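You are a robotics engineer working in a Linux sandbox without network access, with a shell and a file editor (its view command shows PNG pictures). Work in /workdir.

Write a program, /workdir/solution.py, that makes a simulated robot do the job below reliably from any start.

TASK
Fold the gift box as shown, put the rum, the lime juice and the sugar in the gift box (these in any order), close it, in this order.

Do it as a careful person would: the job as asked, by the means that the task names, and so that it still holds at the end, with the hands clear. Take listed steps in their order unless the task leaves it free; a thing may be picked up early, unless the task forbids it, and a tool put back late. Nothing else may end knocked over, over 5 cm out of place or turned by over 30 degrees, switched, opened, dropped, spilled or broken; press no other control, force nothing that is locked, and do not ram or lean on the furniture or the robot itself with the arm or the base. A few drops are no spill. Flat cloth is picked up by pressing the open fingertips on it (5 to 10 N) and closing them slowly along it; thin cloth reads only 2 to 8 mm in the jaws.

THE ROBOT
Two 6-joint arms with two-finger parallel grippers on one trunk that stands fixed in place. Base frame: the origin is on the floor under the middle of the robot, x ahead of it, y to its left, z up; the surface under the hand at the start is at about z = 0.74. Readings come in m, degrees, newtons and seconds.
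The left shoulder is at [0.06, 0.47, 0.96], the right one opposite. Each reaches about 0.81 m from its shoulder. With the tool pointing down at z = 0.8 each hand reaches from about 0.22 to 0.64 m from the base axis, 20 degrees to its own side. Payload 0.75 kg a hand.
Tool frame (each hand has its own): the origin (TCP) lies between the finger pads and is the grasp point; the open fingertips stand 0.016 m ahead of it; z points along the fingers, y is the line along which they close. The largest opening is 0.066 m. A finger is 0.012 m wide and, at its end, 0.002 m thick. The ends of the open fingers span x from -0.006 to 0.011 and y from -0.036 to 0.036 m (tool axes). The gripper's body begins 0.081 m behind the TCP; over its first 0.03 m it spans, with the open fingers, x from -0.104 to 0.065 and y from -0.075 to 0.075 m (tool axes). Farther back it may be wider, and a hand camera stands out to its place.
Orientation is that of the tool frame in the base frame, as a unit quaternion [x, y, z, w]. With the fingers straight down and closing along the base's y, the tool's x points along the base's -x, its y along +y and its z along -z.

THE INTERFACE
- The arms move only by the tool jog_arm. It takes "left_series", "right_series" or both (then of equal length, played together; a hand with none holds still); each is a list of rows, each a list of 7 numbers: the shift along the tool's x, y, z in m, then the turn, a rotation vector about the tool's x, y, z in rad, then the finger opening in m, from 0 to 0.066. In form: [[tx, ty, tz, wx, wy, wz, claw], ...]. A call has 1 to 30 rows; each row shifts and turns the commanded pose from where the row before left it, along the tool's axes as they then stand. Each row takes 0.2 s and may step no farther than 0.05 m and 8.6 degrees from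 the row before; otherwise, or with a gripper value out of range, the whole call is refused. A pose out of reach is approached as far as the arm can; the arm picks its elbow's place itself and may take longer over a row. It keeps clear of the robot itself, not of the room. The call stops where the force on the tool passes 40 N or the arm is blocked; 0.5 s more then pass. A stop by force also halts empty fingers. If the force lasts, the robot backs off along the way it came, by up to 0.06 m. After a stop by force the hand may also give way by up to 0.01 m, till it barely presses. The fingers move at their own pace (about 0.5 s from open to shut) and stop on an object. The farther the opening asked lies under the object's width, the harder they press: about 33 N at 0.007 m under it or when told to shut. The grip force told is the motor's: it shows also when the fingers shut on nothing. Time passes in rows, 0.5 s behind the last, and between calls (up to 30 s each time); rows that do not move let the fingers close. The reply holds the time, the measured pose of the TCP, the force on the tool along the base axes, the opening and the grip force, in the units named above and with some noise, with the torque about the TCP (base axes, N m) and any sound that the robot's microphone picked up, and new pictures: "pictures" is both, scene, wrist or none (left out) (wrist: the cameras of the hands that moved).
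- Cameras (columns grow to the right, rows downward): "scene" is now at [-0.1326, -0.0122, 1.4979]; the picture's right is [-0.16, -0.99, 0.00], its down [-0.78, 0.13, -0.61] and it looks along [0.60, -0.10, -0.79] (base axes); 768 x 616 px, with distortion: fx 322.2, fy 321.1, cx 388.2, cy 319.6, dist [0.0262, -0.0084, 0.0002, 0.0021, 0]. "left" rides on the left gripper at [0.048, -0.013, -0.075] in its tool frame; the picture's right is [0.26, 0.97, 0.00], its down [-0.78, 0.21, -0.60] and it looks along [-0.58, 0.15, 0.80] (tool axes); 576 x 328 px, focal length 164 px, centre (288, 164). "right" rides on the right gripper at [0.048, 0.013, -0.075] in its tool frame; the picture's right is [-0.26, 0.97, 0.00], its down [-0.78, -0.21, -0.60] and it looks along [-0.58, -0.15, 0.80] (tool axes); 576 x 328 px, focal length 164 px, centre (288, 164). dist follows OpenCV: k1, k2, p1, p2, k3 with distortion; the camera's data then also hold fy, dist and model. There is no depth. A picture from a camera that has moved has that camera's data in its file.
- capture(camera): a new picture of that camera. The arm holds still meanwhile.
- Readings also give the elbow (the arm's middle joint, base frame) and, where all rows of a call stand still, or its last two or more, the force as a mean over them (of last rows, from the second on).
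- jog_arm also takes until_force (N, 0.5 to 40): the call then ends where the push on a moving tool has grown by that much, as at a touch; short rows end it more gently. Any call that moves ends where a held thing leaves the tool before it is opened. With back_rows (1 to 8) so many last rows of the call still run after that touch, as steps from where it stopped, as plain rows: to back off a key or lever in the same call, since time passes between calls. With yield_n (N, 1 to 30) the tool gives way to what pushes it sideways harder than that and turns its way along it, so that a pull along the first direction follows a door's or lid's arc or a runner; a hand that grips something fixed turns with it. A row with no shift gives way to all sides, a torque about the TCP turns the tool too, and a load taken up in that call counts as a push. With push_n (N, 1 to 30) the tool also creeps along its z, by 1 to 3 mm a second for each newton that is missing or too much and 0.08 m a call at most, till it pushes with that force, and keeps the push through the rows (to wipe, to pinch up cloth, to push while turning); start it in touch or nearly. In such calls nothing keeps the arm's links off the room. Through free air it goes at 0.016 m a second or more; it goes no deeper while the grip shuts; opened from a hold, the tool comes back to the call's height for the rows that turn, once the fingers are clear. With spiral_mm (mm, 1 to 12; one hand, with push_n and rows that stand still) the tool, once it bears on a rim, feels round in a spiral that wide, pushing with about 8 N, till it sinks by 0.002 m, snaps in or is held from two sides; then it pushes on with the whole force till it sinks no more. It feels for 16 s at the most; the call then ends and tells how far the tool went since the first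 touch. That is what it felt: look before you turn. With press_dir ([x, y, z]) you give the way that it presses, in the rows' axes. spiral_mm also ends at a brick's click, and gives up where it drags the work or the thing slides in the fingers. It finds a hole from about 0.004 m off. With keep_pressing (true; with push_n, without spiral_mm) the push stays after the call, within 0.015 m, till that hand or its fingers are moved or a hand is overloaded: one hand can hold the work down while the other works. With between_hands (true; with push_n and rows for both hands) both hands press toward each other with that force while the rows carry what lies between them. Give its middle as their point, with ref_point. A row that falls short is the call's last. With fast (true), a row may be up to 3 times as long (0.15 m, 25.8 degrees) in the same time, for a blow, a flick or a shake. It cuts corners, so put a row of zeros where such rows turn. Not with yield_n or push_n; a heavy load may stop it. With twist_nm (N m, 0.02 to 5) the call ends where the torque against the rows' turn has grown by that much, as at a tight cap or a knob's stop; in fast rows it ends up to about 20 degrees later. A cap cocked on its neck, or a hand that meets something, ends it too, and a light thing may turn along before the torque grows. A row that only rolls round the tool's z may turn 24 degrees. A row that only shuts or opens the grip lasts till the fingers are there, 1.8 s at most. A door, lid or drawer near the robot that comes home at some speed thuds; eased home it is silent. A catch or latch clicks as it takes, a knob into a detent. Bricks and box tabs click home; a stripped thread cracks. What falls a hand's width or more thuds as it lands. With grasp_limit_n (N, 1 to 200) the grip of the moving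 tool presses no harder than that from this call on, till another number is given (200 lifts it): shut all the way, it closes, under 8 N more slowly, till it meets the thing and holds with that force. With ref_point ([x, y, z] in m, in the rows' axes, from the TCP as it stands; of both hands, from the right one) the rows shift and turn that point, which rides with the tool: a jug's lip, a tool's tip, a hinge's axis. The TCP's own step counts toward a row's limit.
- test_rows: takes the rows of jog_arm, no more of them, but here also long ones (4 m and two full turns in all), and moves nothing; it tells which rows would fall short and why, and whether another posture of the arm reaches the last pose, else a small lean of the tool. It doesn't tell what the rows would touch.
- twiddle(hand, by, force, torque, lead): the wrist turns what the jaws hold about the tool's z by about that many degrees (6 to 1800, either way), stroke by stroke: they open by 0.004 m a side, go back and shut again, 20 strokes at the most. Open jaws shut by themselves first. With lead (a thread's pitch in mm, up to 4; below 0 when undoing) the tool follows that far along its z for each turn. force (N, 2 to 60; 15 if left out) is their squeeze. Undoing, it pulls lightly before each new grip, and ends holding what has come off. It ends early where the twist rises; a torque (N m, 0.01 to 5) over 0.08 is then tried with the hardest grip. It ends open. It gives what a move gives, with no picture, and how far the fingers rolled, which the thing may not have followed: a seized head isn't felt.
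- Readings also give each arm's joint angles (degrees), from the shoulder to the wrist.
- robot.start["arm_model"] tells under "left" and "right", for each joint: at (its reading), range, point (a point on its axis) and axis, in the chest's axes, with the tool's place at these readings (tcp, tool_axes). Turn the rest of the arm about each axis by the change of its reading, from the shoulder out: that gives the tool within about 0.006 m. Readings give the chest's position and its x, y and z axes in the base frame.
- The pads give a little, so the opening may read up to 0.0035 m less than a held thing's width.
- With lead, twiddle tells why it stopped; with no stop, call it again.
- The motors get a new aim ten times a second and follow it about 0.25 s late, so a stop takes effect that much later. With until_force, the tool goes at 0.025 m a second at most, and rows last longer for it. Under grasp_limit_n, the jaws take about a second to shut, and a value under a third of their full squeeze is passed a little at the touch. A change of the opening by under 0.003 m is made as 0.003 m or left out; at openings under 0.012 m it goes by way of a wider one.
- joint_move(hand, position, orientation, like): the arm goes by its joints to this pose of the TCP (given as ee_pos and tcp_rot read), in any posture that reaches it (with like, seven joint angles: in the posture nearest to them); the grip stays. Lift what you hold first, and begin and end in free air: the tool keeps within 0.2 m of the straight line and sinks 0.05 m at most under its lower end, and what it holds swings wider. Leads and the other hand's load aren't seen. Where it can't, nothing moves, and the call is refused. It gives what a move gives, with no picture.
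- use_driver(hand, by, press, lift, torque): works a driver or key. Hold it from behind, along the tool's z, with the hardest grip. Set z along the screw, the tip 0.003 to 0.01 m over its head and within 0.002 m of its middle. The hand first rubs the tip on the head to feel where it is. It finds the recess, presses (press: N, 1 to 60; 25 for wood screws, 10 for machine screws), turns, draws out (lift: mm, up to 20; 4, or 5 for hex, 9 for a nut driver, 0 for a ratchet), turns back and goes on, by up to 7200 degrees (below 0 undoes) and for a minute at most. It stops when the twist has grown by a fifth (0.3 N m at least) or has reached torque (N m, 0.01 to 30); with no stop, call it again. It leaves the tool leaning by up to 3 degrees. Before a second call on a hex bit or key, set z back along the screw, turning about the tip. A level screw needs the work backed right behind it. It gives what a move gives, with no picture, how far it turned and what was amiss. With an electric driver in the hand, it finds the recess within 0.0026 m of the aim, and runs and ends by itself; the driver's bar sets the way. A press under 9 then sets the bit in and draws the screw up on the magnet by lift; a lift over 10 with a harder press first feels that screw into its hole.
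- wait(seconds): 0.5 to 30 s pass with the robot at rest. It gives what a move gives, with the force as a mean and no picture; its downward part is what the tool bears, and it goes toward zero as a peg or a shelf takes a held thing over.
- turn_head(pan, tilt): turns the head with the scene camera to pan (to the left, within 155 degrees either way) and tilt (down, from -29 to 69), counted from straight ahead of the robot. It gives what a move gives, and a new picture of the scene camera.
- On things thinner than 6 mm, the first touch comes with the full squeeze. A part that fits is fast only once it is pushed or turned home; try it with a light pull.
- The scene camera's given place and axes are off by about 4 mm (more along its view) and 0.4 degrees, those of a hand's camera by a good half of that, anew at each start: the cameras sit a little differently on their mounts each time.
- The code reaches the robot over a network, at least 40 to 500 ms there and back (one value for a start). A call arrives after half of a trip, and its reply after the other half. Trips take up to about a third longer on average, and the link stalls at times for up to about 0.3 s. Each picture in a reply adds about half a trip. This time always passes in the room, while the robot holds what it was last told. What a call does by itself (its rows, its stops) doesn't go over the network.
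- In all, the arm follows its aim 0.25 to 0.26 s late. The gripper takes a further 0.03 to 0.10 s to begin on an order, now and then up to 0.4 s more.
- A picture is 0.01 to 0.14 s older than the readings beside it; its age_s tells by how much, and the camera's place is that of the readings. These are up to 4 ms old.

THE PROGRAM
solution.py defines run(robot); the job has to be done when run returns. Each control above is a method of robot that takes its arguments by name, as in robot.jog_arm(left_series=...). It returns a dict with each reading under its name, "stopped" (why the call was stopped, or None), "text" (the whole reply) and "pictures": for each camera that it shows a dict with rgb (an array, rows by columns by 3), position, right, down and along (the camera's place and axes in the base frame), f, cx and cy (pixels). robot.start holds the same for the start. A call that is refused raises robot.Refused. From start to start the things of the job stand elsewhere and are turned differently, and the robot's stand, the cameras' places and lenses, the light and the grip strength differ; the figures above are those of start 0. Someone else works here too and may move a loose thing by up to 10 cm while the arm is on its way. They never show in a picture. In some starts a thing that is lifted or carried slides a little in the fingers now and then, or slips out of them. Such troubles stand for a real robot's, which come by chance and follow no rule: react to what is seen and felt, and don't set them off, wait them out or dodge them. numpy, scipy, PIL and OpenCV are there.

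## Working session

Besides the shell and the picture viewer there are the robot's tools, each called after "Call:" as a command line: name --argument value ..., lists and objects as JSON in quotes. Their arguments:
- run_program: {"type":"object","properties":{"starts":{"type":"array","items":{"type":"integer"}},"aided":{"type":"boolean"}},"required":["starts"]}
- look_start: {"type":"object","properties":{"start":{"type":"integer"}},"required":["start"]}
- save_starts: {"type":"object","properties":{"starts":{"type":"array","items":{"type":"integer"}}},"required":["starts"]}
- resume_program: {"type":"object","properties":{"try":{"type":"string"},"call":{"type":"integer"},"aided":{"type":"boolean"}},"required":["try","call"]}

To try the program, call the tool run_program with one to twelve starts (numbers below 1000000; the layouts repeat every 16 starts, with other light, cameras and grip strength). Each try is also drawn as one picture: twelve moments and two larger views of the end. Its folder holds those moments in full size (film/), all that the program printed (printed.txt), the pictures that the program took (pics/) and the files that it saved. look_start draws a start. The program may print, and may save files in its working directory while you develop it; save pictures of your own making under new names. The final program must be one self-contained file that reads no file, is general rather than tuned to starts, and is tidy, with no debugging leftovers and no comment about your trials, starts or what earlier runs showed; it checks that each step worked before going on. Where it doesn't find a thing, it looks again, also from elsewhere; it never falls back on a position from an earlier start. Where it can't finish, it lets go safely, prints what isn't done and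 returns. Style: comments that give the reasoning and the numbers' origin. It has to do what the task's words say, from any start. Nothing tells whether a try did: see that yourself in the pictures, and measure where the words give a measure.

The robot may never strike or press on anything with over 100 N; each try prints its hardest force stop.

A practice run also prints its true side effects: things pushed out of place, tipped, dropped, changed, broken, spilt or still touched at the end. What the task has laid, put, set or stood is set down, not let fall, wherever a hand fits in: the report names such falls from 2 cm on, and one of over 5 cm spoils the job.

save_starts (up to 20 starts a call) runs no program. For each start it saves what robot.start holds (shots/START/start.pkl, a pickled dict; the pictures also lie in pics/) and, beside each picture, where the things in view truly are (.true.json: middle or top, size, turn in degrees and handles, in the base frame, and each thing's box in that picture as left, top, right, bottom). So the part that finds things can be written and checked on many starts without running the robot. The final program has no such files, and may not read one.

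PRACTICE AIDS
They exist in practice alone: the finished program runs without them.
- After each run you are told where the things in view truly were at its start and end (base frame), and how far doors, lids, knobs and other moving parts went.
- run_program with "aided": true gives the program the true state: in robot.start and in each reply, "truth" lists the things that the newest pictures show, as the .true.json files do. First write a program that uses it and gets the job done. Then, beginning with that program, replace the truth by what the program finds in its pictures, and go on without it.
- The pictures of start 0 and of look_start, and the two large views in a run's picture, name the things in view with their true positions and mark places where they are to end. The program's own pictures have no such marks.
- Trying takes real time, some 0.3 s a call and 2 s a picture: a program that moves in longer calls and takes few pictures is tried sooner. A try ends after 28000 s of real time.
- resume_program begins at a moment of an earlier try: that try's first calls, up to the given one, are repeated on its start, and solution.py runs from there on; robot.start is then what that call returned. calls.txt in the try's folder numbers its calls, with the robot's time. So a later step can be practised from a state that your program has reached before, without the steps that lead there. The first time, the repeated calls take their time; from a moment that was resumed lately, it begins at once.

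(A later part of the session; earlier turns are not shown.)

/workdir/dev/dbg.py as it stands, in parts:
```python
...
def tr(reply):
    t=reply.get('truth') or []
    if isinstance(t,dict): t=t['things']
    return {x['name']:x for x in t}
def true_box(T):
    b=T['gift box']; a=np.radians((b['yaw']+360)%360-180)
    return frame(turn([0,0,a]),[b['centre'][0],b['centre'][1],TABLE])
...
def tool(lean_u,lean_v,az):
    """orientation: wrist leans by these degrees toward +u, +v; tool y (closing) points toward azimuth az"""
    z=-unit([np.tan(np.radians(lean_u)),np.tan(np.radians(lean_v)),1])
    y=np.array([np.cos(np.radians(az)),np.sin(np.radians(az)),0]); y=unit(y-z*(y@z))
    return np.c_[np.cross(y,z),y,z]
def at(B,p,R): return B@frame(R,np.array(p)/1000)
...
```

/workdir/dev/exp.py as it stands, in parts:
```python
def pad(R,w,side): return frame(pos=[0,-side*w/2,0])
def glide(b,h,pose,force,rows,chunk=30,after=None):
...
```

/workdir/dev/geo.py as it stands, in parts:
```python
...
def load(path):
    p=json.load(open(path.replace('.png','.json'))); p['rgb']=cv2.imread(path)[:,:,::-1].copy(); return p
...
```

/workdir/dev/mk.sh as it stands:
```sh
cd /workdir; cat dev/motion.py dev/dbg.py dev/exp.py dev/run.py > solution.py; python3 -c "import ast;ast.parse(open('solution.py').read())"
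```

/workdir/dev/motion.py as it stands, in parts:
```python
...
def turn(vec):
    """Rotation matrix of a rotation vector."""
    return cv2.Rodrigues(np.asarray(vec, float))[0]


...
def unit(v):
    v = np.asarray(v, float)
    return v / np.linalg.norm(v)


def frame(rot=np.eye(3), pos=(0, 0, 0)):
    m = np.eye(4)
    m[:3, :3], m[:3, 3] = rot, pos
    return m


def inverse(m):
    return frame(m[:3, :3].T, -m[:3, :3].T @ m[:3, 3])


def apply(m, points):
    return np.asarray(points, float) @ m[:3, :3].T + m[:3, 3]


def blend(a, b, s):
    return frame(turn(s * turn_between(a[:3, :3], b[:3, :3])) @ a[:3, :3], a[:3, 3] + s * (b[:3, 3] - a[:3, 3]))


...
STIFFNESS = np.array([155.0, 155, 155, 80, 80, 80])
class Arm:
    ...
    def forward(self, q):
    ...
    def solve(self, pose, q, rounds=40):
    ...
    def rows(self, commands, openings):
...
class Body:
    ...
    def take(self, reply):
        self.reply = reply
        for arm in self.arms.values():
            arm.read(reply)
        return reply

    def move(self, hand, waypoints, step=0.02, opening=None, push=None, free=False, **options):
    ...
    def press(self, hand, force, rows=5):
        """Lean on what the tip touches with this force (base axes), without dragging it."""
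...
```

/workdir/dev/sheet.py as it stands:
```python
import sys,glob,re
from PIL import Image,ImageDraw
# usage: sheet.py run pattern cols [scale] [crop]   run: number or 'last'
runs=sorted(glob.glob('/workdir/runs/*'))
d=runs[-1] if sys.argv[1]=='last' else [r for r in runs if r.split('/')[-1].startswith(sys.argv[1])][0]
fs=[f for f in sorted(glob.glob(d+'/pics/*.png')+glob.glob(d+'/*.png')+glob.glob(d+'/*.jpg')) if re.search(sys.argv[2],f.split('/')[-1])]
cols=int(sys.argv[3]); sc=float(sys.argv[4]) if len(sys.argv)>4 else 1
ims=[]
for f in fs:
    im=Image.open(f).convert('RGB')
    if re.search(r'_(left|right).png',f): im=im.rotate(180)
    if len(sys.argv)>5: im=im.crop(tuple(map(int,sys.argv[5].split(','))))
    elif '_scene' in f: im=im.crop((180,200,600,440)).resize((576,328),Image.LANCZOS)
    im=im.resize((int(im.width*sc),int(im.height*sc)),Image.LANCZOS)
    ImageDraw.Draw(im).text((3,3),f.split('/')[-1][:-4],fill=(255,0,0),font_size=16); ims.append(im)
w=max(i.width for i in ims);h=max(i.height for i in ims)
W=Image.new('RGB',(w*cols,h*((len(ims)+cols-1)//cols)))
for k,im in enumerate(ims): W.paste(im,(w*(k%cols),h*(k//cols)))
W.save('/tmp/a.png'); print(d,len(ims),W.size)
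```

Call:
run_program --starts '[2]' --aided true

```text
start 2: the program ran to its end; ended at 123 s after 74 calls; force stops 0; side effects: kit box is still touched; picture: runs/019_start2/film.png
truly, at the start (base frame, m): gift box middle [0.467, 0.046, 0.741], turned -170.0 degrees; rum middle [0.461, 0.421, 0.751], turned 130.0 degrees; gift box inside top [0.467, 0.044, 0.743], turned -170.0 degrees; lime juice middle [0.501, -0.428, 0.75], turned -160.0 degrees; sugar middle [0.352, -0.358, 0.751], turned 93.0 degrees; gift box right front ear middle [0.329, 0.146, 0.741], turned to -0.0 degrees (shut 90.0, open 0.0); gift box right lid wing middle [0.403, -0.214, 0.741], turned to 0.0 degrees (shut 90.0, open 0.0); gift box right side middle [0.351, 0.025, 0.741], turned to 0.0 degrees (shut 90.0, open 0.0); gift box right back ear middle [0.372, -0.096, 0.741], turned to 0.0 degrees (shut 90.0, open 0.0); gift box lid middle [0.509, -0.192, 0.741], turned to 0.0 degrees (shut 90.0, open 0.0); gift box front wall middle [0.446, 0.167, 0.741], turned to -0.0 degrees (shut 90.0, open 0.0); gift box wall top middle [0.44, 0.196, 0.741], turned to -0.0 degrees (shut 90.0, open 0.0); gift box inner wall middle [0.435, 0.225, 0.741], turned to -0.0 degrees (shut 90.0, open 0.0); gift box lid flap middle [0.528, -0.304, 0.741], turned to 0.0 degrees (shut 90.0, open 0.0); gift box back wall middle [0.488, -0.076, 0.741], turned to -0.0 degrees (shut 90.0, open 0.0); gift box left lid wing middle [0.616, -0.177, 0.741], turned to 0.0 degrees (shut 90.0, open 0.0)
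truly, at the end (base frame, m): gift box middle [0.469, 0.046, 0.741], turned -169.0 degrees; rum middle [0.461, 0.421, 0.751], turned 130.0 degrees; gift box inside top [0.469, 0.044, 0.743], turned -169.0 degrees; lime juice middle [0.501, -0.428, 0.75], turned -160.0 degrees; sugar middle [0.352, -0.358, 0.751], turned 93.0 degrees; gift box back wall middle [0.492, -0.075, 0.741], turned to 0.1 degrees (shut 90.0, open 0.0); gift box left side middle [0.585, 0.068, 0.742], turned to 0.1 degrees (shut 90.0, open 0.0); gift box right side middle [0.353, 0.024, 0.742], turned to 0.1 degrees (shut 90.0, open 0.0); gift box inner wall middle [0.435, 0.226, 0.742], turned to -0.0 degrees (shut 90.0, open 0.0); gift box wall top middle [0.441, 0.197, 0.742], turned to -0.0 degrees (shut 90.0, open 0.0); gift box front wall middle [0.446, 0.167, 0.741], turned to 0.0 degrees (shut 90.0, open 0.0); gift box left back ear middle [0.608, -0.052, 0.742], turned to 0.1 degrees (shut 90.0, open 0.0); gift box right back ear middle [0.376, -0.096, 0.742], turned to 0.1 degrees (shut 90.0, open 0.0); gift box left front ear middle [0.562, 0.188, 0.742], turned to -0.0 degrees (shut 90.0, open 0.0); gift box right front ear middle [0.33, 0.145, 0.742], turned to 1.1 degrees (shut 90.0, open 0.0); gift box lid middle [0.514, -0.191, 0.742], turned to -0.1 degrees (shut 90.0, open 0.0)
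truly, parts that move: gift box right front ear turns from 90 (shut) to 0 (open) degrees: -0 at the start, -0 to 1.1 on the way, 1.1 at the end; gift box right lid wing turns from 90 (shut) to 0 (open) degrees: 0 at the start, 0 to 0 on the way, 0 at the end; gift box right side turns from 90 (shut) to 0 (open) degrees: 0 at the start, 0 to 2.6 on the way, 0.1 at the end; gift box right back ear turns from 90 (shut) to 0 (open) degrees: 0 at the start, 0 to 0.1 on the way, 0.1 at the end; gift box lid turns from 90 (shut) to 0 (open) degrees: 0 at the start, -0.1 to 0 on the way, -0.1 at the end; gift box front wall turns from 90 (shut) to 0 (open) degrees: -0 at the start, -0 to -0 on the way, 0 at the end; gift box wall top turns from 90 (shut) to 0 (open) degrees: -0 at the start, -0 to -0 on the way, -0 at the end; gift box inner wall turns from 90 (shut) to 0 (open) degrees: -0 at the start, -0 to -0 on the way, -0 at the end
    [  4.6 -19.3   9.3] F [-10.9  -6.   25.1] e [-0.   4.   1.4  0.6] box [1.3 1.8] [0.0]
edge [-146.1   13.8   -0.7]
30 [28. 43.] e [-0.16, -1.88, -0.16, -0.02] 0.7
45 [38.6 40.8] e [-0.18, -1.96, -0.54, 0.64] 0.7
 box [0.468, 0.048, 0.741] -170.0 t0 RS0
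edge [-145.1    9.6   -0.6]
30 [24.9 35.7] e [-0.05, -2.18, -0.08, 0.19] 0.0
45 [37.2 34.7] e [-0.04, -1.99, -0.44, 0.41] 0.0
 box [0.469, 0.048, 0.741] -170.0 t0 
edge [-113.3  150.5   -0.5]
15 [18.5 51.5] e [0.2, -1.77, 0.09, -0.21] 1.1
30 [31.5 53.8] e [0.38, -1.72, 0.1, -0.17] 1.1
45 [43.9 54.7] e [0.3, -1.55, -0.08, -0.1] 1.1
60 [55.6 54. ] e [0.29, 0.73, 0.06, -0.37] 1.1
75 [66.2 50.2] e [0.3, 0.54, 0.02, -0.44] 1.1
 box [0.469, 0.046, 0.741] -169.0 t0 RFE1
edge [  6.9 206.   -0.2]
15 [19.3 43.5] e [0.1, -2.23, 0.5, -0.43] -0.0
30 [32.3 44.8] e [0.35, -2.29, 0.47, -0.39] -0.0
45 [45.3 46.5] e [0.26, -1.91, 0.07, -0.01] -0.0
60 [60.  47.5] e [0.17, -0.83, 0.27, -0.36] -0.0
75 [70.4 44.4] e [0.33, 0.27, 0.3, -0.47] -0.0
 box [0.469, 0.046, 0.741] -169.0 t0 RFE1
 box [0.469, 0.046, 0.741] -169.0 t0 RFE1
```

```bash
cd /workdir; ls runs/019_start2/pics | grep png | tr '\n' ' '; python3 dev/sheet.py 019 '_left' 3 0.9
```

```text
000_left.png 000_right.png 000_scene.png 006_scene.png 018_left.png 020_left.png 024_scene.png 035_left.png 037_left.png 041_scene.png 053_left.png 055_left.png 058_left.png 060_left.png 063_left.png 066_scene.png 077_left.png 080_left.png 082_left.png 085_left.png 087_left.png 088_scene.png 091_scene.png /workdir/runs/019_start2 15 (1554, 1475)
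```

View /tmp/a.png

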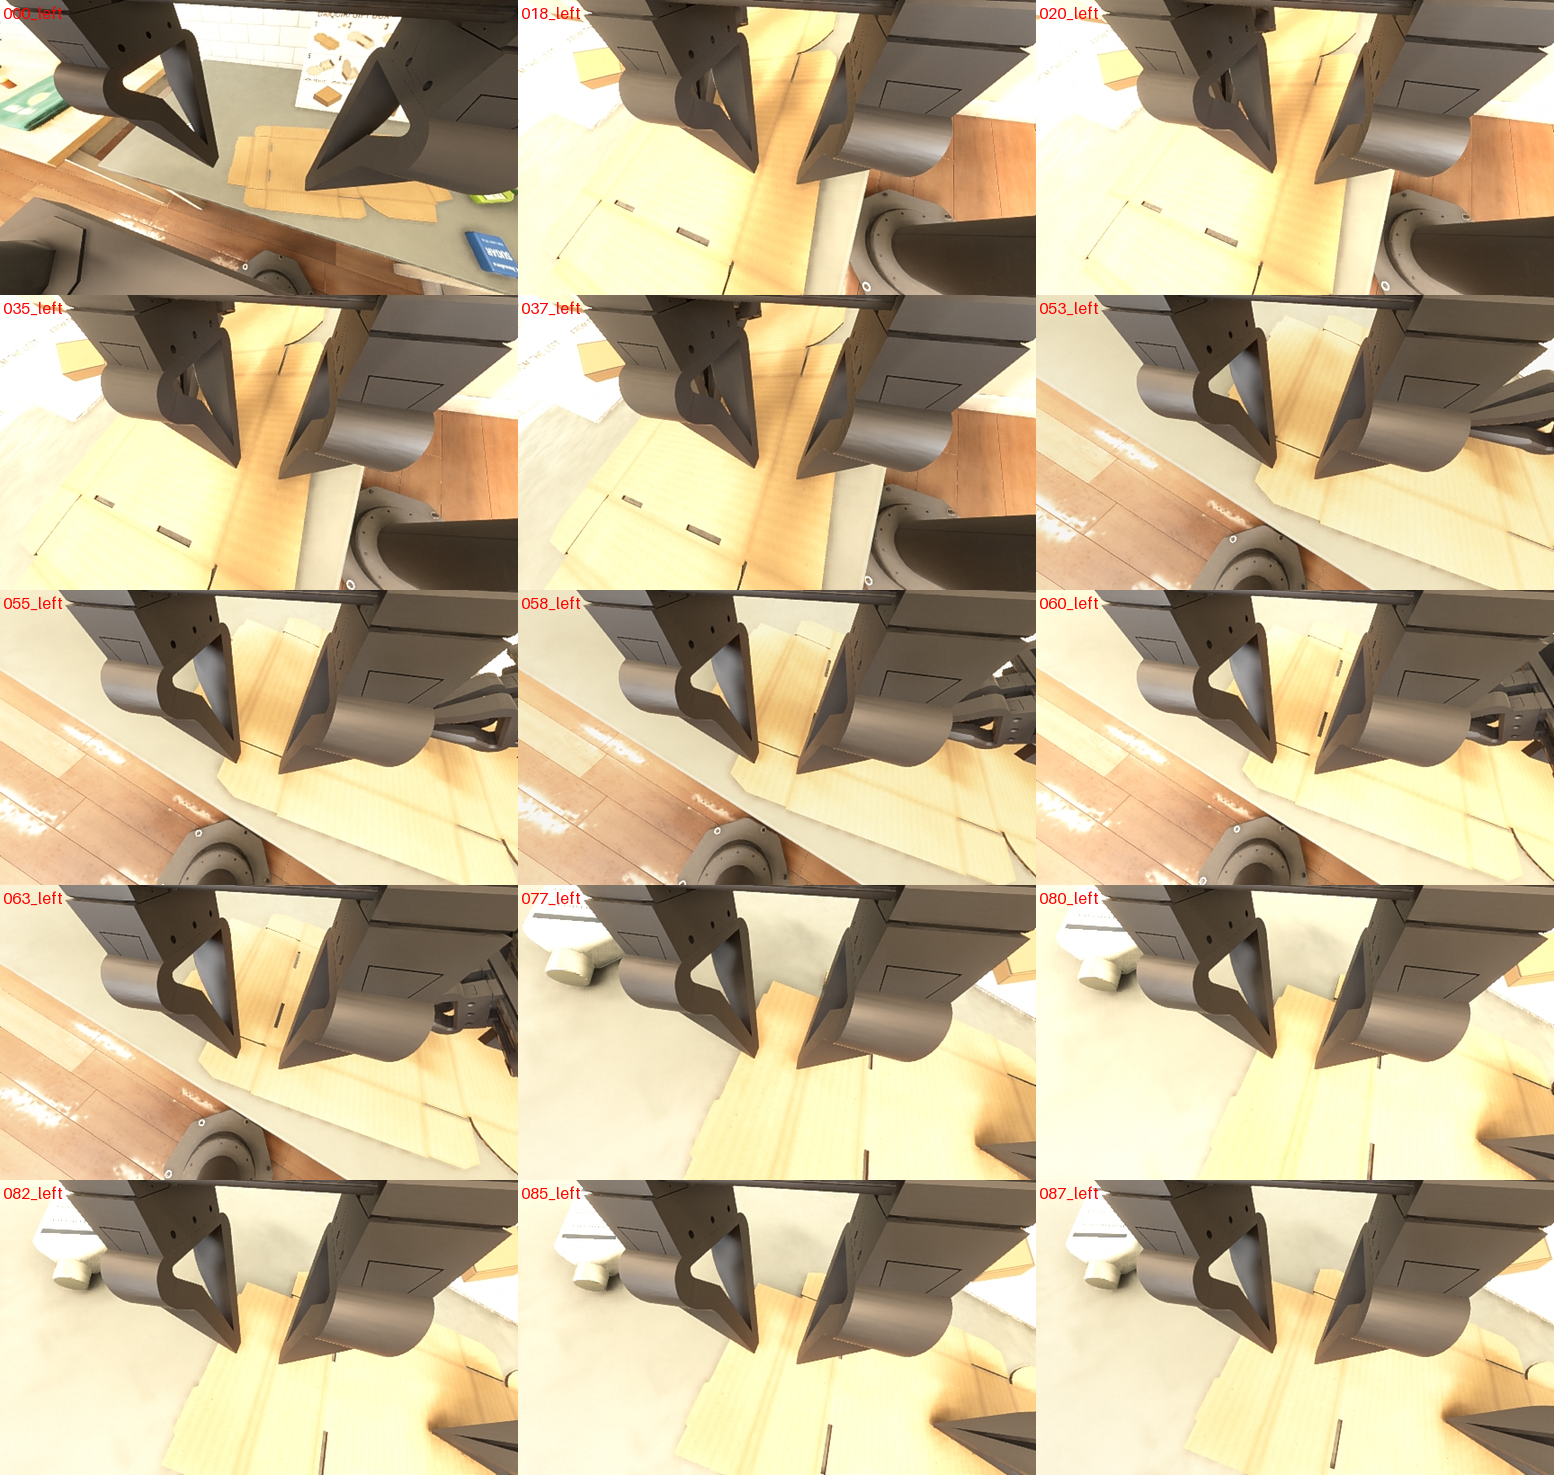

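```bash
cd /workdir; cat >> dev/exp.py <<'EOF'
def fine(b,h,B,hinge,out,width,R,w,name,N=6,rows=50,chunk=2,rise=25):
    A=b.arms[h]; out=np.array(out,float); hinge=np.array(hinge,float); up=np.array([0,0,1.]); lat=np.cross(up,out)
    side=np.sign(R[:,1]@out); P=pad(R,w,side)
    low=5.5*abs(R[2,0])
    def pose(p): return at(B,p,R)@P
    def where(): return apply(inverse(B),(A.pose@inverse(P))[:3,3])*1000
    def angle():
        T=tr(b.robot.capture(camera=h))
        return [T.get('gift box '+n,{}).get('now') for n in name]
    e=hinge+out*(width+10)
    b.move(h,[pose(e+50*up)],opening=w,free=True); b.move(h,[pose(e+(14+low)*up)],0.015,free=True)
    b.move(h,[pose(e+(low-4)*up)],0.004); p=where()
    W=B[:3,:3]
    b.press(h,W@(-3*up)); 
    b.move(h,[pose(p-out*14)],0.002,push=W@(-3*up-2*out))
    b.press(h,W@(-N*out-3*up)); p=where(); print(name,p)
    def after():
        d=where()-p
        if d[2]>0.4: print('  %.1f %.1f %.1f'%(-d@out,d@lat,d[2]),np.degrees(A.solve(A.command,A.q)[0]-A.solve(A.pose,A.q)[0])[[0,1,2,4]].round(2).tolist(),'%.1f'%(A.width*1000),*angle())
        return -d@out>4+d[2]**2/100
    glide(b,h,pose(p+rise*up-out*rise**2/2/width),W@(-N*out),rows,chunk,after)
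    A.aim=A.pose.copy()
    b.move(h,[pose(p+20*out+20*up)],0.005)
    b.move(h,[pose(p+20*out+50*up)])
EOF
cat > dev/run.py <<'EOF'
def run(robot):
    b=Body(robot); B=true_box(tr(robot.start)); L=b.arms['left']
    RH=tool(0,-35,170); 
    b.move('right',[at(B,[0,-20,120],RH)],opening=0,free=True); b.move('right',[at(B,[0,-20,20],RH)],free=True)
    b.move('right',[at(B,[0,-20,3],RH)],0.005)
    b.press('right',[0,0,-13])
    fine(b,'left',B,[-91.5,10,0],[-1,0,0],53,tool(-15,-10,0),0.04,['right side'])
    fine(b,'left',B,[-118,93,0],[0,1,0],58,tool(10,15,90),0.04,['right front ear'])
    fine(b,'left',B,[0,156.4,0],[0,1,0],52,tool(10,15,90),0.04,['inner wall','wall top','front wall'])
EOF
sh dev/mk.sh
```

```text
(no output)
```

Call:
run_program --starts '[2]' --aided true

```text
start 2: the program ran to its end; ended at 110 s after 94 calls; force stops 0; side effects: kit box is still touched; picture: runs/020_start2/film.png
truly, at the start (base frame, m): gift box middle [0.467, 0.046, 0.741], turned -170.0 degrees; rum middle [0.461, 0.421, 0.751], turned 130.0 degrees; gift box inside top [0.467, 0.044, 0.743], turned -170.0 degrees; lime juice middle [0.501, -0.428, 0.75], turned -160.0 degrees; sugar middle [0.352, -0.358, 0.751], turned 93.0 degrees; gift box right front ear middle [0.329, 0.146, 0.741], turned to -0.0 degrees (shut 90.0, open 0.0); gift box right lid wing middle [0.403, -0.214, 0.741], turned to 0.0 degrees (shut 90.0, open 0.0); gift box right side middle [0.351, 0.025, 0.741], turned to 0.0 degrees (shut 90.0, open 0.0); gift box right back ear middle [0.372, -0.096, 0.741], turned to 0.0 degrees (shut 90.0, open 0.0); gift box lid middle [0.509, -0.192, 0.741], turned to 0.0 degrees (shut 90.0, open 0.0); gift box front wall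 middle [0.446, 0.167, 0.741], turned to -0.0 degrees (shut 90.0, open 0.0); gift box wall top middle [0.44, 0.196, 0.741], turned to -0.0 degrees (shut 90.0, open 0.0); gift box inner wall middle [0.435, 0.225, 0.741], turned to -0.0 degrees (shut 90.0, open 0.0); gift box lid flap middle [0.528, -0.304, 0.741], turned to 0.0 degrees (shut 90.0, open 0.0); gift box back wall middle [0.488, -0.076, 0.741], turned to -0.0 degrees (shut 90.0, open 0.0); gift box left lid wing middle [0.616, -0.177, 0.741], turned to 0.0 degrees (shut 90.0, open 0.0)
truly, at the end (base frame, m): gift box middle [0.469, 0.046, 0.741], turned -169.0 degrees; rum middle [0.461, 0.421, 0.751], turned 130.0 degrees; gift box inside top [0.469, 0.045, 0.743], turned -169.0 degrees; lime juice middle [0.501, -0.428, 0.75], turned -160.0 degrees; sugar middle [0.352, -0.358, 0.751], turned 93.0 degrees; gift box inner wall middle [0.435, 0.226, 0.742], turned to -0.0 degrees (shut 90.0, open 0.0); gift box wall top middle [0.441, 0.197, 0.742], turned to -0.0 degrees (shut 90.0, open 0.0); gift box back wall middle [0.492, -0.075, 0.741], turned to 0.1 degrees (shut 90.0, open 0.0); gift box front wall middle [0.446, 0.167, 0.741], turned to -0.0 degrees (shut 90.0, open 0.0); gift box left side middle [0.585, 0.068, 0.742], turned to 0.1 degrees (shut 90.0, open 0.0); gift box right side middle [0.353, 0.024, 0.742], turned to 0.1 degrees (shut 90.0, open 0.0); gift box left back ear middle [0.607, -0.053, 0.742], turned to 0.1 degrees (shut 90.0, open 0.0); gift box right back ear middle [0.375, -0.096, 0.742], turned to 0.1 degrees (shut 90.0, open 0.0); gift box left front ear middle [0.562, 0.188, 0.742], turned to -0.0 degrees (shut 90.0, open 0.0); gift box right front ear middle [0.33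, 0.145, 0.742], turned to 1.1 degrees (shut 90.0, open 0.0); gift box lid middle [0.513, -0.191, 0.742], turned to -0.1 degrees (shut 90.0, open 0.0)
truly, parts that move: gift box right front ear turns from 90 (shut) to 0 (open) degrees: -0 at the start, -0 to 1.7 on the way, 1.1 at the end; gift box right lid wing turns from 90 (shut) to 0 (open) degrees: 0 at the start, 0 to 0 on the way, 0 at the end; gift box right side turns from 90 (shut) to 0 (open) degrees: 0 at the start, 0 to 8.4 on the way, 0.1 at the end; gift box right back ear turns from 90 (shut) to 0 (open) degrees: 0 at the start, 0 to 0.1 on the way, 0.1 at the end; gift box lid turns from 90 (shut) to 0 (open) degrees: 0 at the start, -0.1 to 0 on the way, -0.1 at the end; gift box front wall turns from 90 (shut) to 0 (open) degrees: -0 at the start, -0 to -0 on the way, -0 at the end; gift box wall top turns from 90 (shut) to 0 (open) degrees: -0 at the start, -0 to -0 on the way, -0 at the end; gift box inner wall turns from 90 (shut) to 0 (open) degrees: -0 at the start, -0 to -0 on the way, -0 at the end
['right side'] [-144.6    8.    -0.9]
  0.1 0.1 0.7 [-1.36, -1.28, 0.09, -0.02] 41.0 0.6
  0.2 0.2 0.9 [-1.37, -1.48, 0.1, 0.06] 41.3 0.9
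  0.2 0.2 1.4 [-1.39, -1.62, 0.05, 0.16] 41.3 1.3
  0.1 -0.2 1.9 [-1.44, -1.81, 0.07, 0.08] 41.0 2.0
  0.6 -0.2 4.0 [-1.43, -1.92, 0.31, -0.28] 41.0 4.2
  0.7 -0.3 4.5 [-1.44, -2.05, 0.24, -0.17] 41.3 4.8
  0.7 -0.3 4.9 [-1.46, -2.19, 0.18, -0.07] 41.3 5.1
  0.5 -0.2 5.5 [-1.51, -2.33, 0.16, -0.01] 41.3 5.8
  0.8 -0.3 6.9 [-1.51, -2.48, 0.31, -0.24] 41.3 7.3
  1.0 -0.3 7.4 [-1.51, -2.62, 0.28, -0.15] 41.3 7.8
  1.1 -0.3 7.9 [-1.53, -2.76, 0.23, -0.06] 41.5 8.4
  12.9 -3.9 12.6 [-0.48, -2.43, 0.05, -0.07] 40.0 0.1
['right front ear'] [-115.2  152.4   -0.9]
  0.9 -0.8 0.8 [0.43, -0.82, -0.27, -0.91] 41.5 1.2
  1.3 -0.9 1.0 [0.5, -1.0, -0.36, -0.67] 41.3 1.2
  1.5 -1.1 1.2 [0.48, -1.16, -0.42, -0.43] 41.3 1.2
  1.6 -0.8 1.6 [0.49, -1.33, -0.42, -0.39] 41.3 1.4
  1.7 -0.6 2.0 [0.52, -1.5, -0.44, -0.37] 41.0 1.5
  2.0 -1.2 2.4 [0.49, -1.7, -0.32, -0.31] 41.0 1.5
  2.1 -0.6 3.0 [0.46, -1.89, -0.25, -0.48] 41.0 1.5
  2.3 -0.9 3.5 [0.44, -2.03, -0.27, -0.31] 41.3 1.7
  7.4 0.2 6.9 [-0.05, -1.99, 0.19, -0.46] 40.0 1.2
['inner wall', 'wall top', 'front wall'] [  3.  206.8  -0.7]
  0.3 -1.1 0.4 [0.45, -0.19, -0.52, -0.19] 41.0 -0.0 -0.0 -0.0
  0.2 -1.0 0.8 [0.45, -0.38, -0.48, -0.21] 40.8 -0.0 -0.0 -0.0
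  0.3 -1.2 0.9 [0.48, -0.59, -0.49, -0.07] 41.0 -0.0 -0.0 -0.0
  0.4 -1.3 1.2 [0.54, -0.81, -0.43, -0.08] 41.0 -0.0 -0.0 -0.0
  0.3 -1.1 1.6 [0.58, -0.97, -0.45, -0.06] 41.0 0.0 -0.0 -0.0
  2.6 -0.4 3.2 [0.39, -1.08, -0.31, -0.16] 40.0 -0.0 -0.0 -0.0
  7.3 2.3 3.8 [-0.21, -1.29, -0.19, -0.08] 40.0 -0.0 -0.0 -0.0
```

```bash
cd /workdir; cat > dev/exp.py <<'EOF'

UP=np.array([0,0,1.])
def corner_tool(out,side,s,phi=16,psi=12,lam=10):
    """side: +1 if tool y points outward; s: which end of the tip (tool x sign) is low and leads"""
    out=np.array(out,float); y=side*out; z=-UP; x=np.cross(y,z); c=s*x
    R=np.c_[x,y,z]
    R=turn(np.cross(UP,out)*np.radians(phi))@R
    R=turn(np.cross(UP,c)*np.radians(lam))@R
    R=turn(np.cross(c,-out)*np.radians(psi))@R
    return R
def send(b,h,goal,rows):
    A=b.arms[h]; cs=[blend(A.command,goal,(i+1)/rows) for i in range(rows)]
    b.take(b.robot.jog_arm(**{h+'_series':A.rows(cs,[A.opening]*rows)})); A.command=goal
    short = [v for k, v in b.reply.items() if "out of reach" in k]
    if b.reply['stopped'] or short: raise RuntimeError(str((b.reply['stopped'],short)))
def lift(b,h,B,hinge,out,width,side,s,w,name,N=6,upto=45,alpha=0.6,verbose=1,**kw):
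    A=b.arms[h]; out=np.array(out,float); hinge=np.array(hinge,float); up=UP; lat=np.cross(up,out)
    R=corner_tool(out,side,s,**kw); P=frame(pos=[-s*0.0055,-side*w/2,0])
    def pose(p): return at(B,p,R)@P
    def where(): return apply(inverse(B),(A.pose@inverse(P))[:3,3])*1000
    def angle():
        T=tr(b.robot.capture(camera=h))
        return [T.get('gift box '+n,{}).get('now') for n in name]
    e=hinge+out*(width+10)
    b.move(h,[pose(e+50*up)],opening=w,free=True); b.move(h,[pose(e+14*up)],0.015,free=True)
    b.move(h,[pose(e-4*up)],0.004); p=where()
    W=B[:3,:3]
    b.press(h,W@(-3*up)); 
    b.move(h,[pose(p-out*14)],0.002,push=W@(-3*up-2*out))
    b.press(h,W@(-N*out-3*up)); p=where(); print(name,p)
    c=p-out*width
    def arc(t,r): return c+r*(out*np.cos(np.radians(t))+up*np.sin(np.radians(t)))
    def polar(q): d=q-c; return np.array([np.degrees(np.arctan2(d@up,d@out)),np.hypot(d@up,d@out)])
    extra=0; last=0
    for i in range(60):
        t,r=polar(where())
        if t>upto or r<width-5: break
        here=A.pose; q=A.solve(here,A.q)[0]; jac=A.forward(q)[1]
        n=out*np.cos(np.radians(t))+up*np.sin(np.radians(t)); tang=np.cross(n,lat)
        dq=np.linalg.solve(jac,np.r_[W@tang*0.002,0,0,0])
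        way=np.clip(dq/np.radians(0.05),-1,1)
        share=np.full(6,alpha); share[1]=1
        ee=A.friction[:,0]+jac[:3].T@(W@(-N*n))/STIFFNESS+dq+way*share*A.friction[:,1]
        ee[1]+=extra*way[1]
        tw=jac@ee; send(b,h,frame(turn(tw[3:])@here[:3,:3],here[:3,3]+tw[:3]),6 if i==0 else 2)
        got=(A.solve(A.pose,A.q)[0]-q)[1]*way[1]
        extra+=np.clip(0.7*(abs(dq[1])-got),-np.radians(0.3),np.radians(0.15))*abs(way[1])
        if verbose and (polar(where())[0]-last>verbose or polar(where())[1]<width-5):
            last=polar(where())[0]
            print('  ',polar(where()),'%.1f'%((where()-p)@lat),np.degrees(A.solve(A.command,A.q)[0]-A.solve(A.pose,A.q)[0])[[0,1,2,4]].round(2).tolist(),'%.1f'%(A.width*1000),*angle())
    print('  end',i,polar(where()),*angle())
    A.aim=A.pose.copy(); t,r=polar(where())
    b.move(h,[pose(arc(t,width+20))],0.005)
    b.move(h,[pose(arc(t,width+20)+30*up)]); print('  rest',*angle())
    return pose,arc
EOF
cat > dev/run.py <<'EOF'
def run(robot):
    b=Body(robot); B=true_box(tr(robot.start)); L=b.arms['left']
    RH=tool(0,-35,170); 
    b.move('right',[at(B,[0,-20,120],RH)],opening=0,free=True); b.move('right',[at(B,[0,-20,20],RH)],free=True)
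    b.move('right',[at(B,[0,-20,3],RH)],0.005)
    b.press('right',[0,0,-13])
    lift(b,'left',B,[-118,93,0],[0,1,0],58,1,-1,0.03,['right front ear'],verbose=4)
    lift(b,'left',B,[0,156.4,0],[0,1,0],52,1,-1,0.03,['inner wall','wall top','front wall'],verbose=4,upto=30)
    lift(b,'left',B,[-91.5,10,0],[-1,0,0],53,-1,-1,0.03,['right side'],verbose=4)
EOF
sh dev/mk.sh
```

```text
(no output)
```

Call:
run_program --starts '[2]' --aided true

```text
start 2: the program crashed; ended at 72 s after 53 calls; force stops 1, the hardest at 40 N; side effects: none; picture: runs/021_start2/film.png
truly, at the start (base frame, m): gift box middle [0.467, 0.046, 0.741], turned -170.0 degrees; rum middle [0.461, 0.421, 0.751], turned 130.0 degrees; gift box inside top [0.467, 0.044, 0.743], turned -170.0 degrees; lime juice middle [0.501, -0.428, 0.75], turned -160.0 degrees; sugar middle [0.352, -0.358, 0.751], turned 93.0 degrees; gift box right front ear middle [0.329, 0.146, 0.741], turned to -0.0 degrees (shut 90.0, open 0.0); gift box right lid wing middle [0.403, -0.214, 0.741], turned to 0.0 degrees (shut 90.0, open 0.0); gift box right side middle [0.351, 0.025, 0.741], turned to 0.0 degrees (shut 90.0, open 0.0); gift box right back ear middle [0.372, -0.096, 0.741], turned to 0.0 degrees (shut 90.0, open 0.0); gift box lid middle [0.509, -0.192, 0.741], turned to 0.0 degrees (shut 90.0, open 0.0); gift box front wall middle [0.446, 0.167, 0.741], turned to -0.0 degrees (shut 90.0, open 0.0); gift box wall top middle [0.44, 0.196, 0.741], turned to -0.0 degrees (shut 90.0, open 0.0); gift box inner wall middle [0.435, 0.225, 0.741], turned to -0.0 degrees (shut 90.0, open 0.0); gift box lid flap middle [0.528, -0.304, 0.741], turned to 0.0 degrees (shut 90.0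, open 0.0); gift box back wall middle [0.488, -0.076, 0.741], turned to -0.0 degrees (shut 90.0, open 0.0); gift box left lid wing middle [0.616, -0.177, 0.741], turned to 0.0 degrees (shut 90.0, open 0.0)
truly, at the end (base frame, m): gift box middle [0.472, 0.042, 0.741], turned -171.0 degrees; rum middle [0.461, 0.421, 0.751], turned 130.0 degrees; gift box inside top [0.472, 0.04, 0.743], turned -171.0 degrees; lime juice middle [0.501, -0.428, 0.75], turned -160.0 degrees; sugar middle [0.352, -0.358, 0.751], turned 93.0 degrees; gift box right front ear middle [0.336, 0.144, 0.742], turned to 0.3 degrees (shut 90.0, open 0.0); gift box back wall middle [0.492, -0.08, 0.742], turned to 0.1 degrees (shut 90.0, open 0.0); gift box front wall middle [0.452, 0.164, 0.742], turned to 0.2 degrees (shut 90.0, open 0.0); gift box left side middle [0.589, 0.061, 0.742], turned to 0.3 degrees (shut 90.0, open 0.0); gift box wall top middle [0.448, 0.193, 0.742], turned to 0.1 degrees (shut 90.0, open 0.0); gift box right side middle [0.355, 0.023, 0.742], turned to 0.4 degrees (shut 90.0, open 0.0); gift box inner wall middle [0.443, 0.222, 0.742], turned to 0.3 degrees (shut 90.0, open 0.0); gift box left back ear middle [0.608, -0.06, 0.742], turned to 0.6 degrees (shut 90.0, open 0.0); gift box right back ear middle [0.375, -0.098, 0.742], turned to 0.2 degrees (shut 90.0, open 0.0); gift box left front ear middle [0.569, 0.182, 0.742], turned to 0.2 degrees (shut 90.0, open 0.0); gift box lid middle [0.511, -0.196, 0.742], turned to -0.1 degrees (shut 90.0, open 0.0)
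truly, parts that move: gift box right front ear turns from 90 (shut) to 0 (open) degrees: -0 at the start, -0 to 15.7 on the way, 0.3 at the end; gift box right lid wing turns from 90 (shut) to 0 (open) degrees: 0 at the start, 0 to 0 on the way, 0 at the end; gift box right side turns from 90 (shut) to 0 (open) degrees: 0 at the start, 0 to 0.4 on the way, 0.4 at the end; gift box right back ear turns from 90 (shut) to 0 (open) degrees: 0 at the start, 0 to 0.2 on the way, 0.2 at the end; gift box lid turns from 90 (shut) to 0 (open) degrees: 0 at the start, -0.1 to 0 on the way, -0.1 at the end; gift box front wall turns from 90 (shut) to 0 (open) degrees: -0 at the start, -0 to 3.8 on the way, 0.2 at the end; gift box wall top turns from 90 (shut) to 0 (open) degrees: -0 at the start, -0 to 5.5 on the way, 0.1 at the end; gift box inner wall turns from 90 (shut) to 0 (open) degrees: -0 at the start, -0 to 5.1 on the way, 0.3 at the end
['right front ear'] [-113.8  151.    -2.2]
   [ 5.7 57.7] -0.5 [0.23, -2.32, -0.94, -0.59] 31.2 5.5
   [10.  57.4] -1.2 [0.29, -2.28, -1.11, -0.61] 31.2 9.8
   [14.7 57. ] -2.4 [0.33, -2.27, -1.09, -0.56] 31.5 13.9
   [29.2 52.5] -9.1 [0.34, -1.61, -0.45, 0.12] 30.0 -0.0
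  end 11 [29.2 52.5] -0.0
  rest -0.0
['inner wall', 'wall top', 'front wall'] [  1.  204.8  -2.2]
   [ 4.4 52. ] -0.2 [0.83, -2.36, -0.68, -0.22] 31.2 -0.0 0.2 1.9
   [11.9 51.5] -1.9 [0.74, -2.52, -0.55, -0.54] 31.2 2.3 2.7 3.0
   [19.7 51.6] -4.6 [0.81, -2.58, -0.39, -0.91] 31.2 5.1 5.5 3.8
   [34.7 45.3] -6.4 [0.01, -2.15, -0.15, -0.07] 30.0 0.3 0.1 0.0
  end 9 [34.7 45.3] 0.3 0.1 0.0
  rest 0.3 0.1 0.0
Traceback (most recent call last):
  File "solution.py", line 287, in run
    lift(b,'left',B,[-91.5,10,0],[-1,0,0],53,-1,-1,0.03,['right side'],verbose=4)
    ~~~~^^^^^^^^^^^^^^^^^^^^^^^^^^^^^^^^^^^^^^^^^^^^^^^^^^^^^^^^^^^^^^^^^^^^^^^^^
  File "solution.py", line 248, in lift
    b.move(h,[pose(e+50*up)],opening=w,free=True); b.move(h,[pose(e+14*up)],0.015,free=True)
    ~~~~~~^^^^^^^^^^^^^^^^^^^^^^^^^^^^^^^^^^^^^^^
  File "solution.py", line 177, in move
    raise RuntimeError(str((self.reply["stopped"], short)))
RuntimeError: ('stopped in row 10 (right hand): the force on the tool passed its limit at 40 N (the readings are from after the stop) (hand on the other arm); the commanded pose is now the measured one', [])
```

```bash
cd /workdir; ls runs/021_start2/pics | grep png | tr '\n' ' '; python3 dev/sheet.py 021 '0[1-5]._left' 4 2.2 220,110,390,250; for f in runs/021_start2/pics/0[1-5]*_left.json; do python3 -c "
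import json,sys; d=json.load(open('$f')); print('$f'[-13:],d.get('position'))"; done
```

```text
000_left.png 000_right.png 000_scene.png 020_left.png 024_left.png 027_left.png 031_left.png 032_left.png 035_left.png 048_left.png 053_left.png 056_left.png 058_left.png 059_left.png 063_left.png /workdir/runs/021_start2 11 (1496, 924)
020_left.json [0.2952, 0.1702, 0.8469]
024_left.json [0.2961, 0.169, 0.8518]
027_left.json [0.2974, 0.1679, 0.8562]
031_left.json [0.3039, 0.1617, 0.8671]
032_left.json [0.3039, 0.1616, 0.8672]
035_left.json [0.2942, 0.184, 0.9102]
048_left.json [0.3988, 0.2447, 0.8458]
053_left.json [0.4018, 0.243, 0.8525]
056_left.json [0.4055, 0.2408, 0.8596]
058_left.json [0.4073, 0.2315, 0.8676]
059_left.json [0.4073, 0.2314, 0.8677]
```

View /tmp/a.png

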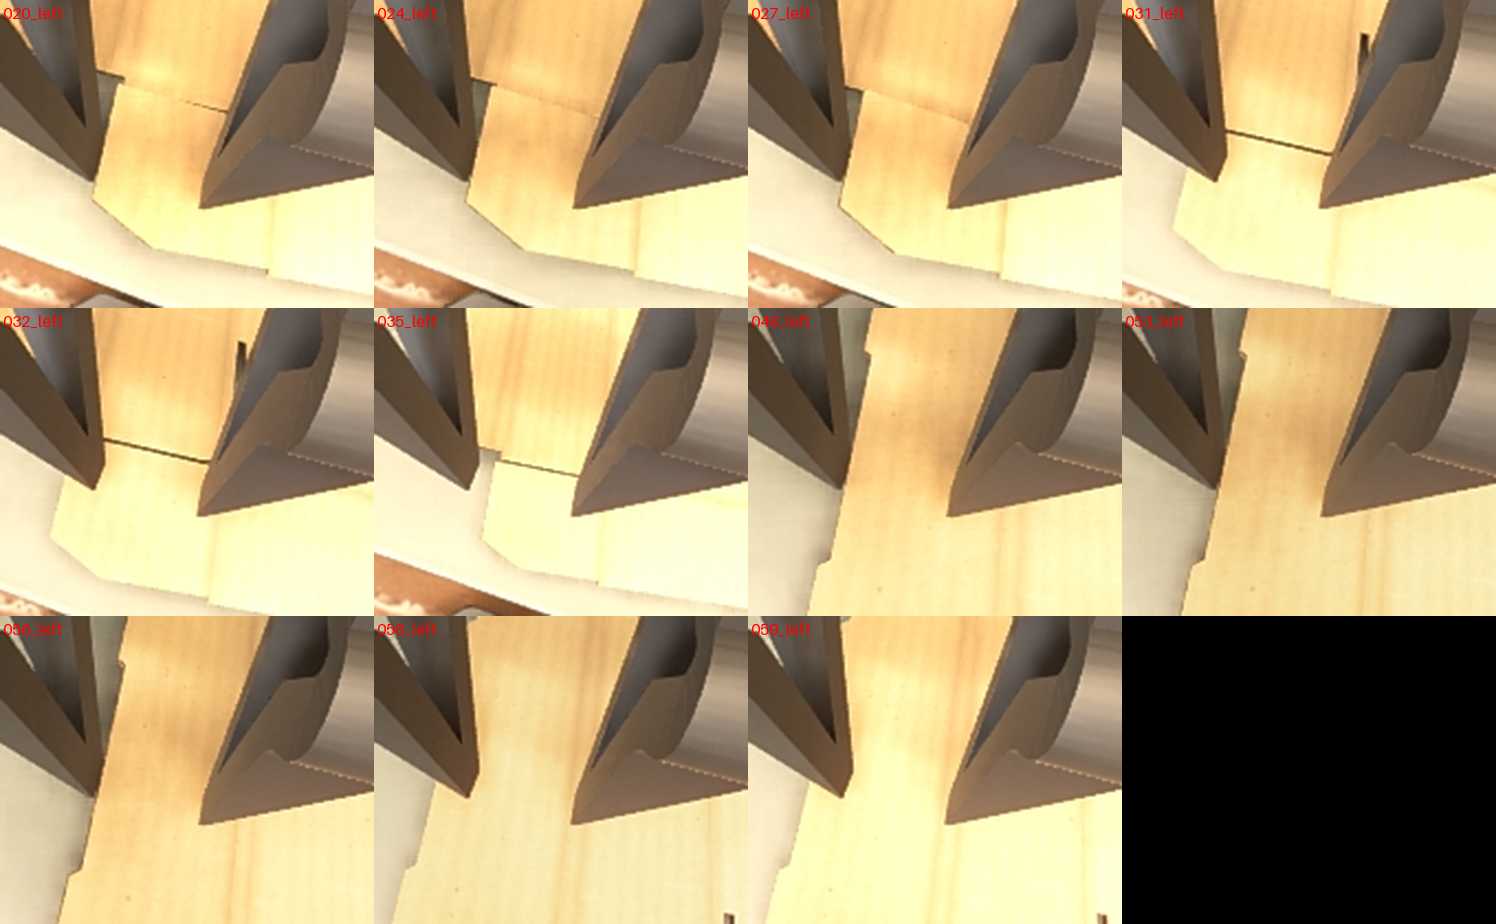

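```bash
cd /workdir; cat > dev/run.py <<'EOF'
def run(robot):
    b=Body(robot); B=true_box(tr(robot.start)); L=b.arms['left']; I=np.eye(4)
    def E(): return np.degrees(L.solve(L.command,L.q)[0]-L.solve(L.pose,L.q)[0]).round(2).tolist()
    RH=tool(0,-35,170); 
    b.move('right',[at(B,[0,-40,120],RH)],opening=0,free=True); b.move('right',[at(B,[0,-40,20],RH)],free=True)
    b.move('right',[at(B,[0,-40,3],RH)],0.005)
    b.press('right',[0,0,-13])
    p=np.array([400,200,743.]); t=unit([0.27,0.34,0]); R=tool(0,10,38)
    b.move('left',[at(I,p+[0,0,60],R)],opening=0,free=True)
    for F in (None,4,10):
        b.move('left',[at(I,p+[0,0,25],R)],free=True); b.move('left',[at(I,p+[0,0,12 if F is None else -3],R)],0.003)
        if F: b.press('left',[0,0,-F])
        print(F,E(),L.pose[:3,3]*1000)
        for s in (15,-15,15):
            b.move('left',[at(I,p+s*t+[0,0,12 if F is None else 2],R)],0.002,push=[0,0,-(F or 0)]); print('   ',s,E(),L.pose[:3,3]*1000)
    print(np.degrees(L.friction.T).round(2).tolist())
    b.move('left',[at(I,p+[0,0,60],R)])
    lift(b,'left',B,[-118,93,0],[0,1,0],58,1,-1,0.06,['right front ear'],verbose=4,phi=3,psi=3,lam=3,N=4)
    lift(b,'left',B,[-118,93,0],[0,1,0],58,1,-1,0.03,['right front ear'],verbose=4,N=3)
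    lift(b,'left',B,[-118,93,0],[0,1,0],58,1,-1,0.03,['right front ear'],verbose=4,N=10)
EOF
sh dev/mk.sh
```

```text
(no output)
```

Call:
run_program --starts '[2]' --aided true

```text
start 2: the program crashed; ended at 57 s after 23 calls; force stops 0; side effects: kit box is still touched; kit box inner is still touched; picture: runs/022_start2/film.png
truly, at the start (base frame, m): gift box middle [0.467, 0.046, 0.741], turned -170.0 degrees; rum middle [0.461, 0.421, 0.751], turned 130.0 degrees; gift box inside top [0.467, 0.044, 0.743], turned -170.0 degrees; lime juice middle [0.501, -0.428, 0.75], turned -160.0 degrees; sugar middle [0.352, -0.358, 0.751], turned 93.0 degrees; gift box right front ear middle [0.329, 0.146, 0.741], turned to -0.0 degrees (shut 90.0, open 0.0); gift box right lid wing middle [0.403, -0.214, 0.741], turned to 0.0 degrees (shut 90.0, open 0.0); gift box right side middle [0.351, 0.025, 0.741], turned to 0.0 degrees (shut 90.0, open 0.0); gift box right back ear middle [0.372, -0.096, 0.741], turned to 0.0 degrees (shut 90.0, open 0.0); gift box lid middle [0.509, -0.192, 0.741], turned to 0.0 degrees (shut 90.0, open 0.0); gift box front wall middle [0.446, 0.167, 0.741], turned to -0.0 degrees (shut 90.0, open 0.0); gift box wall top middle [0.44, 0.196, 0.741], turned to -0.0 degrees (shut 90.0, open 0.0); gift box inner wall middle [0.435, 0.225, 0.741], turned to -0.0 degrees (shut 90.0, open 0.0); gift box lid flap middle [0.528, -0.304, 0.741], turned to 0.0 degrees (shut 90.0, open 0.0); gift box back wall middle [0.488, -0.076, 0.741], turned to -0.0 degrees (shut 90.0, open 0.0); gift box left lid wing middle [0.616, -0.177, 0.741], turned to 0.0 degrees (shut 90.0, open 0.0)
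truly, at the end (base frame, m): gift box middle [0.469, 0.048, 0.741], turned -170.0 degrees; rum middle [0.461, 0.421, 0.751], turned 130.0 degrees; gift box inside top [0.469, 0.046, 0.743], turned -170.0 degrees; lime juice middle [0.501, -0.428, 0.75], turned -160.0 degrees; sugar middle [0.352, -0.358, 0.751], turned 93.0 degrees; gift box wall top middle [0.443, 0.199, 0.741], turned to -0.3 degrees (shut 90.0, open 0.0); gift box inner wall middle [0.438, 0.228, 0.741], turned to 0.3 degrees (shut 90.0, open 0.0); gift box front wall middle [0.448, 0.169, 0.741], turned to -0.0 degrees (shut 90.0, open 0.0); gift box back wall middle [0.49, -0.073, 0.741], turned to 0.1 degrees (shut 90.0, open 0.0); gift box right front ear middle [0.332, 0.148, 0.742], turned to -0.0 degrees (shut 90.0, open 0.0); gift box right side middle [0.352, 0.028, 0.741], turned to 0.1 degrees (shut 90.0, open 0.0); gift box left side middle [0.585, 0.068, 0.742], turned to 0.1 degrees (shut 90.0, open 0.0); gift box right back ear middle [0.374, -0.093, 0.742], turned to 0.1 degrees (shut 90.0, open 0.0); gift box left back ear middle [0.606, -0.053, 0.742], turned to 0.1 degrees (shut 90.0, open 0.0); gift box left front ear middle [0.564, 0.189, 0.742], turned to -0.0 degrees (shut 90.0, open 0.0); gift box lid middle [0.51, -0.19, 0.742], turned to -0.1 degrees (shut 90.0, open 0.0)
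truly, parts that move: gift box right front ear turns from 90 (shut) to 0 (open) degrees: -0 at the start, -0 to -0 on the way, -0 at the end; gift box right lid wing turns from 90 (shut) to 0 (open) degrees: 0 at the start, 0 to 0 on the way, 0 at the end; gift box right side turns from 90 (shut) to 0 (open) degrees: 0 at the start, 0 to 0.1 on the way, 0.1 at the end; gift box right back ear turns from 90 (shut) to 0 (open) degrees: 0 at the start, 0 to 0.1 on the way, 0.1 at the end; gift box lid turns from 90 (shut) to 0 (open) degrees: 0 at the start, -0.1 to 0 on the way, -0.1 at the end; gift box front wall turns from 90 (shut) to 0 (open) degrees: -0 at the start, -0.1 to -0 on the way, -0 at the end; gift box wall top turns from 90 (shut) to 0 (open) degrees: -0 at the start, -0.3 to -0 on the way, -0.3 at the end; gift box inner wall turns from 90 (shut) to 0 (open) degrees: -0 at the start, -0 to 0.3 on the way, 0.3 at the end
None [-0.18, 0.73, 0.52, -0.53, -0.52, 0.63] [401.4 200.6 755.8]
    15 [-0.17, 0.55, -0.15, -0.97, -0.25, 0.93] [411.4 210.7 756.5]
    -15 [0.11, -1.83, 0.69, -0.42, -0.83, 0.3] [391.4 189.6 754.1]
    15 [-0.3, 0.6, -0.23, -0.83, 0.15, 0.73] [412.  209.9 756.6]
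4 [0.09, 1.19, 0.87, -0.83, -0.55, 0.47] [400.4 198.8 743.6]
    15 [-0.52, 0.9, -0.24, -1.51, 0.18, 0.98] [409.2 209.6 744. ]
    -15 [0.37, -1.33, 0.65, -0.56, -0.51, 0.55] [391.7 191.9 743.7]
    15 [-0.61, 0.97, -0.23, -0.99, 0.04, 0.32] [408.4 209.4 743.7]
10 [0.16, 2.35, 1.17, -1.01, -0.04, 0.39] [399.1 199.9 743.2]
    15 [-2.17, 1.84, 0.47, -1.74, -0.49, -0.44] [399.1 200.2 742.9]
    -15 [1.02, -0.28, 1.16, -0.36, -0.33, 1.01] [394.7 195.9 743.7]
    15 [-1.96, 1.96, 0.06, -1.8, -0.67, -0.29] [396.5 201.3 742.7]
[[-0.06, -0.66, 0.04, -0.77, -0.36, 0.58], [0.25, 1.24, 0.57, 0.44, 0.28, 0.35]]
Traceback (most recent call last):
  File "solution.py", line 295, in run
    b.move('left',[at(I,p+[0,0,60],R)])
    ~~~~~~^^^^^^^^^^^^^^^^^^^^^^^^^^^^^
  File "solution.py", line 173, in move
    self.take(self.robot.jog_arm(**{hand + "_series": arm.rows(part, [arm.opening] * len(part))}, **options))
              ~~~~~~~~~~~~~~~~~~^^^^^^^^^^^^^^^^^^^^^^^^^^^^^^^^^^^^^^^^^^^^^^^^^^^^^^^^^^^^^^^^^^^^^^^^^^^^
Refused: row 1 steps farther than a row can; nothing moved
```

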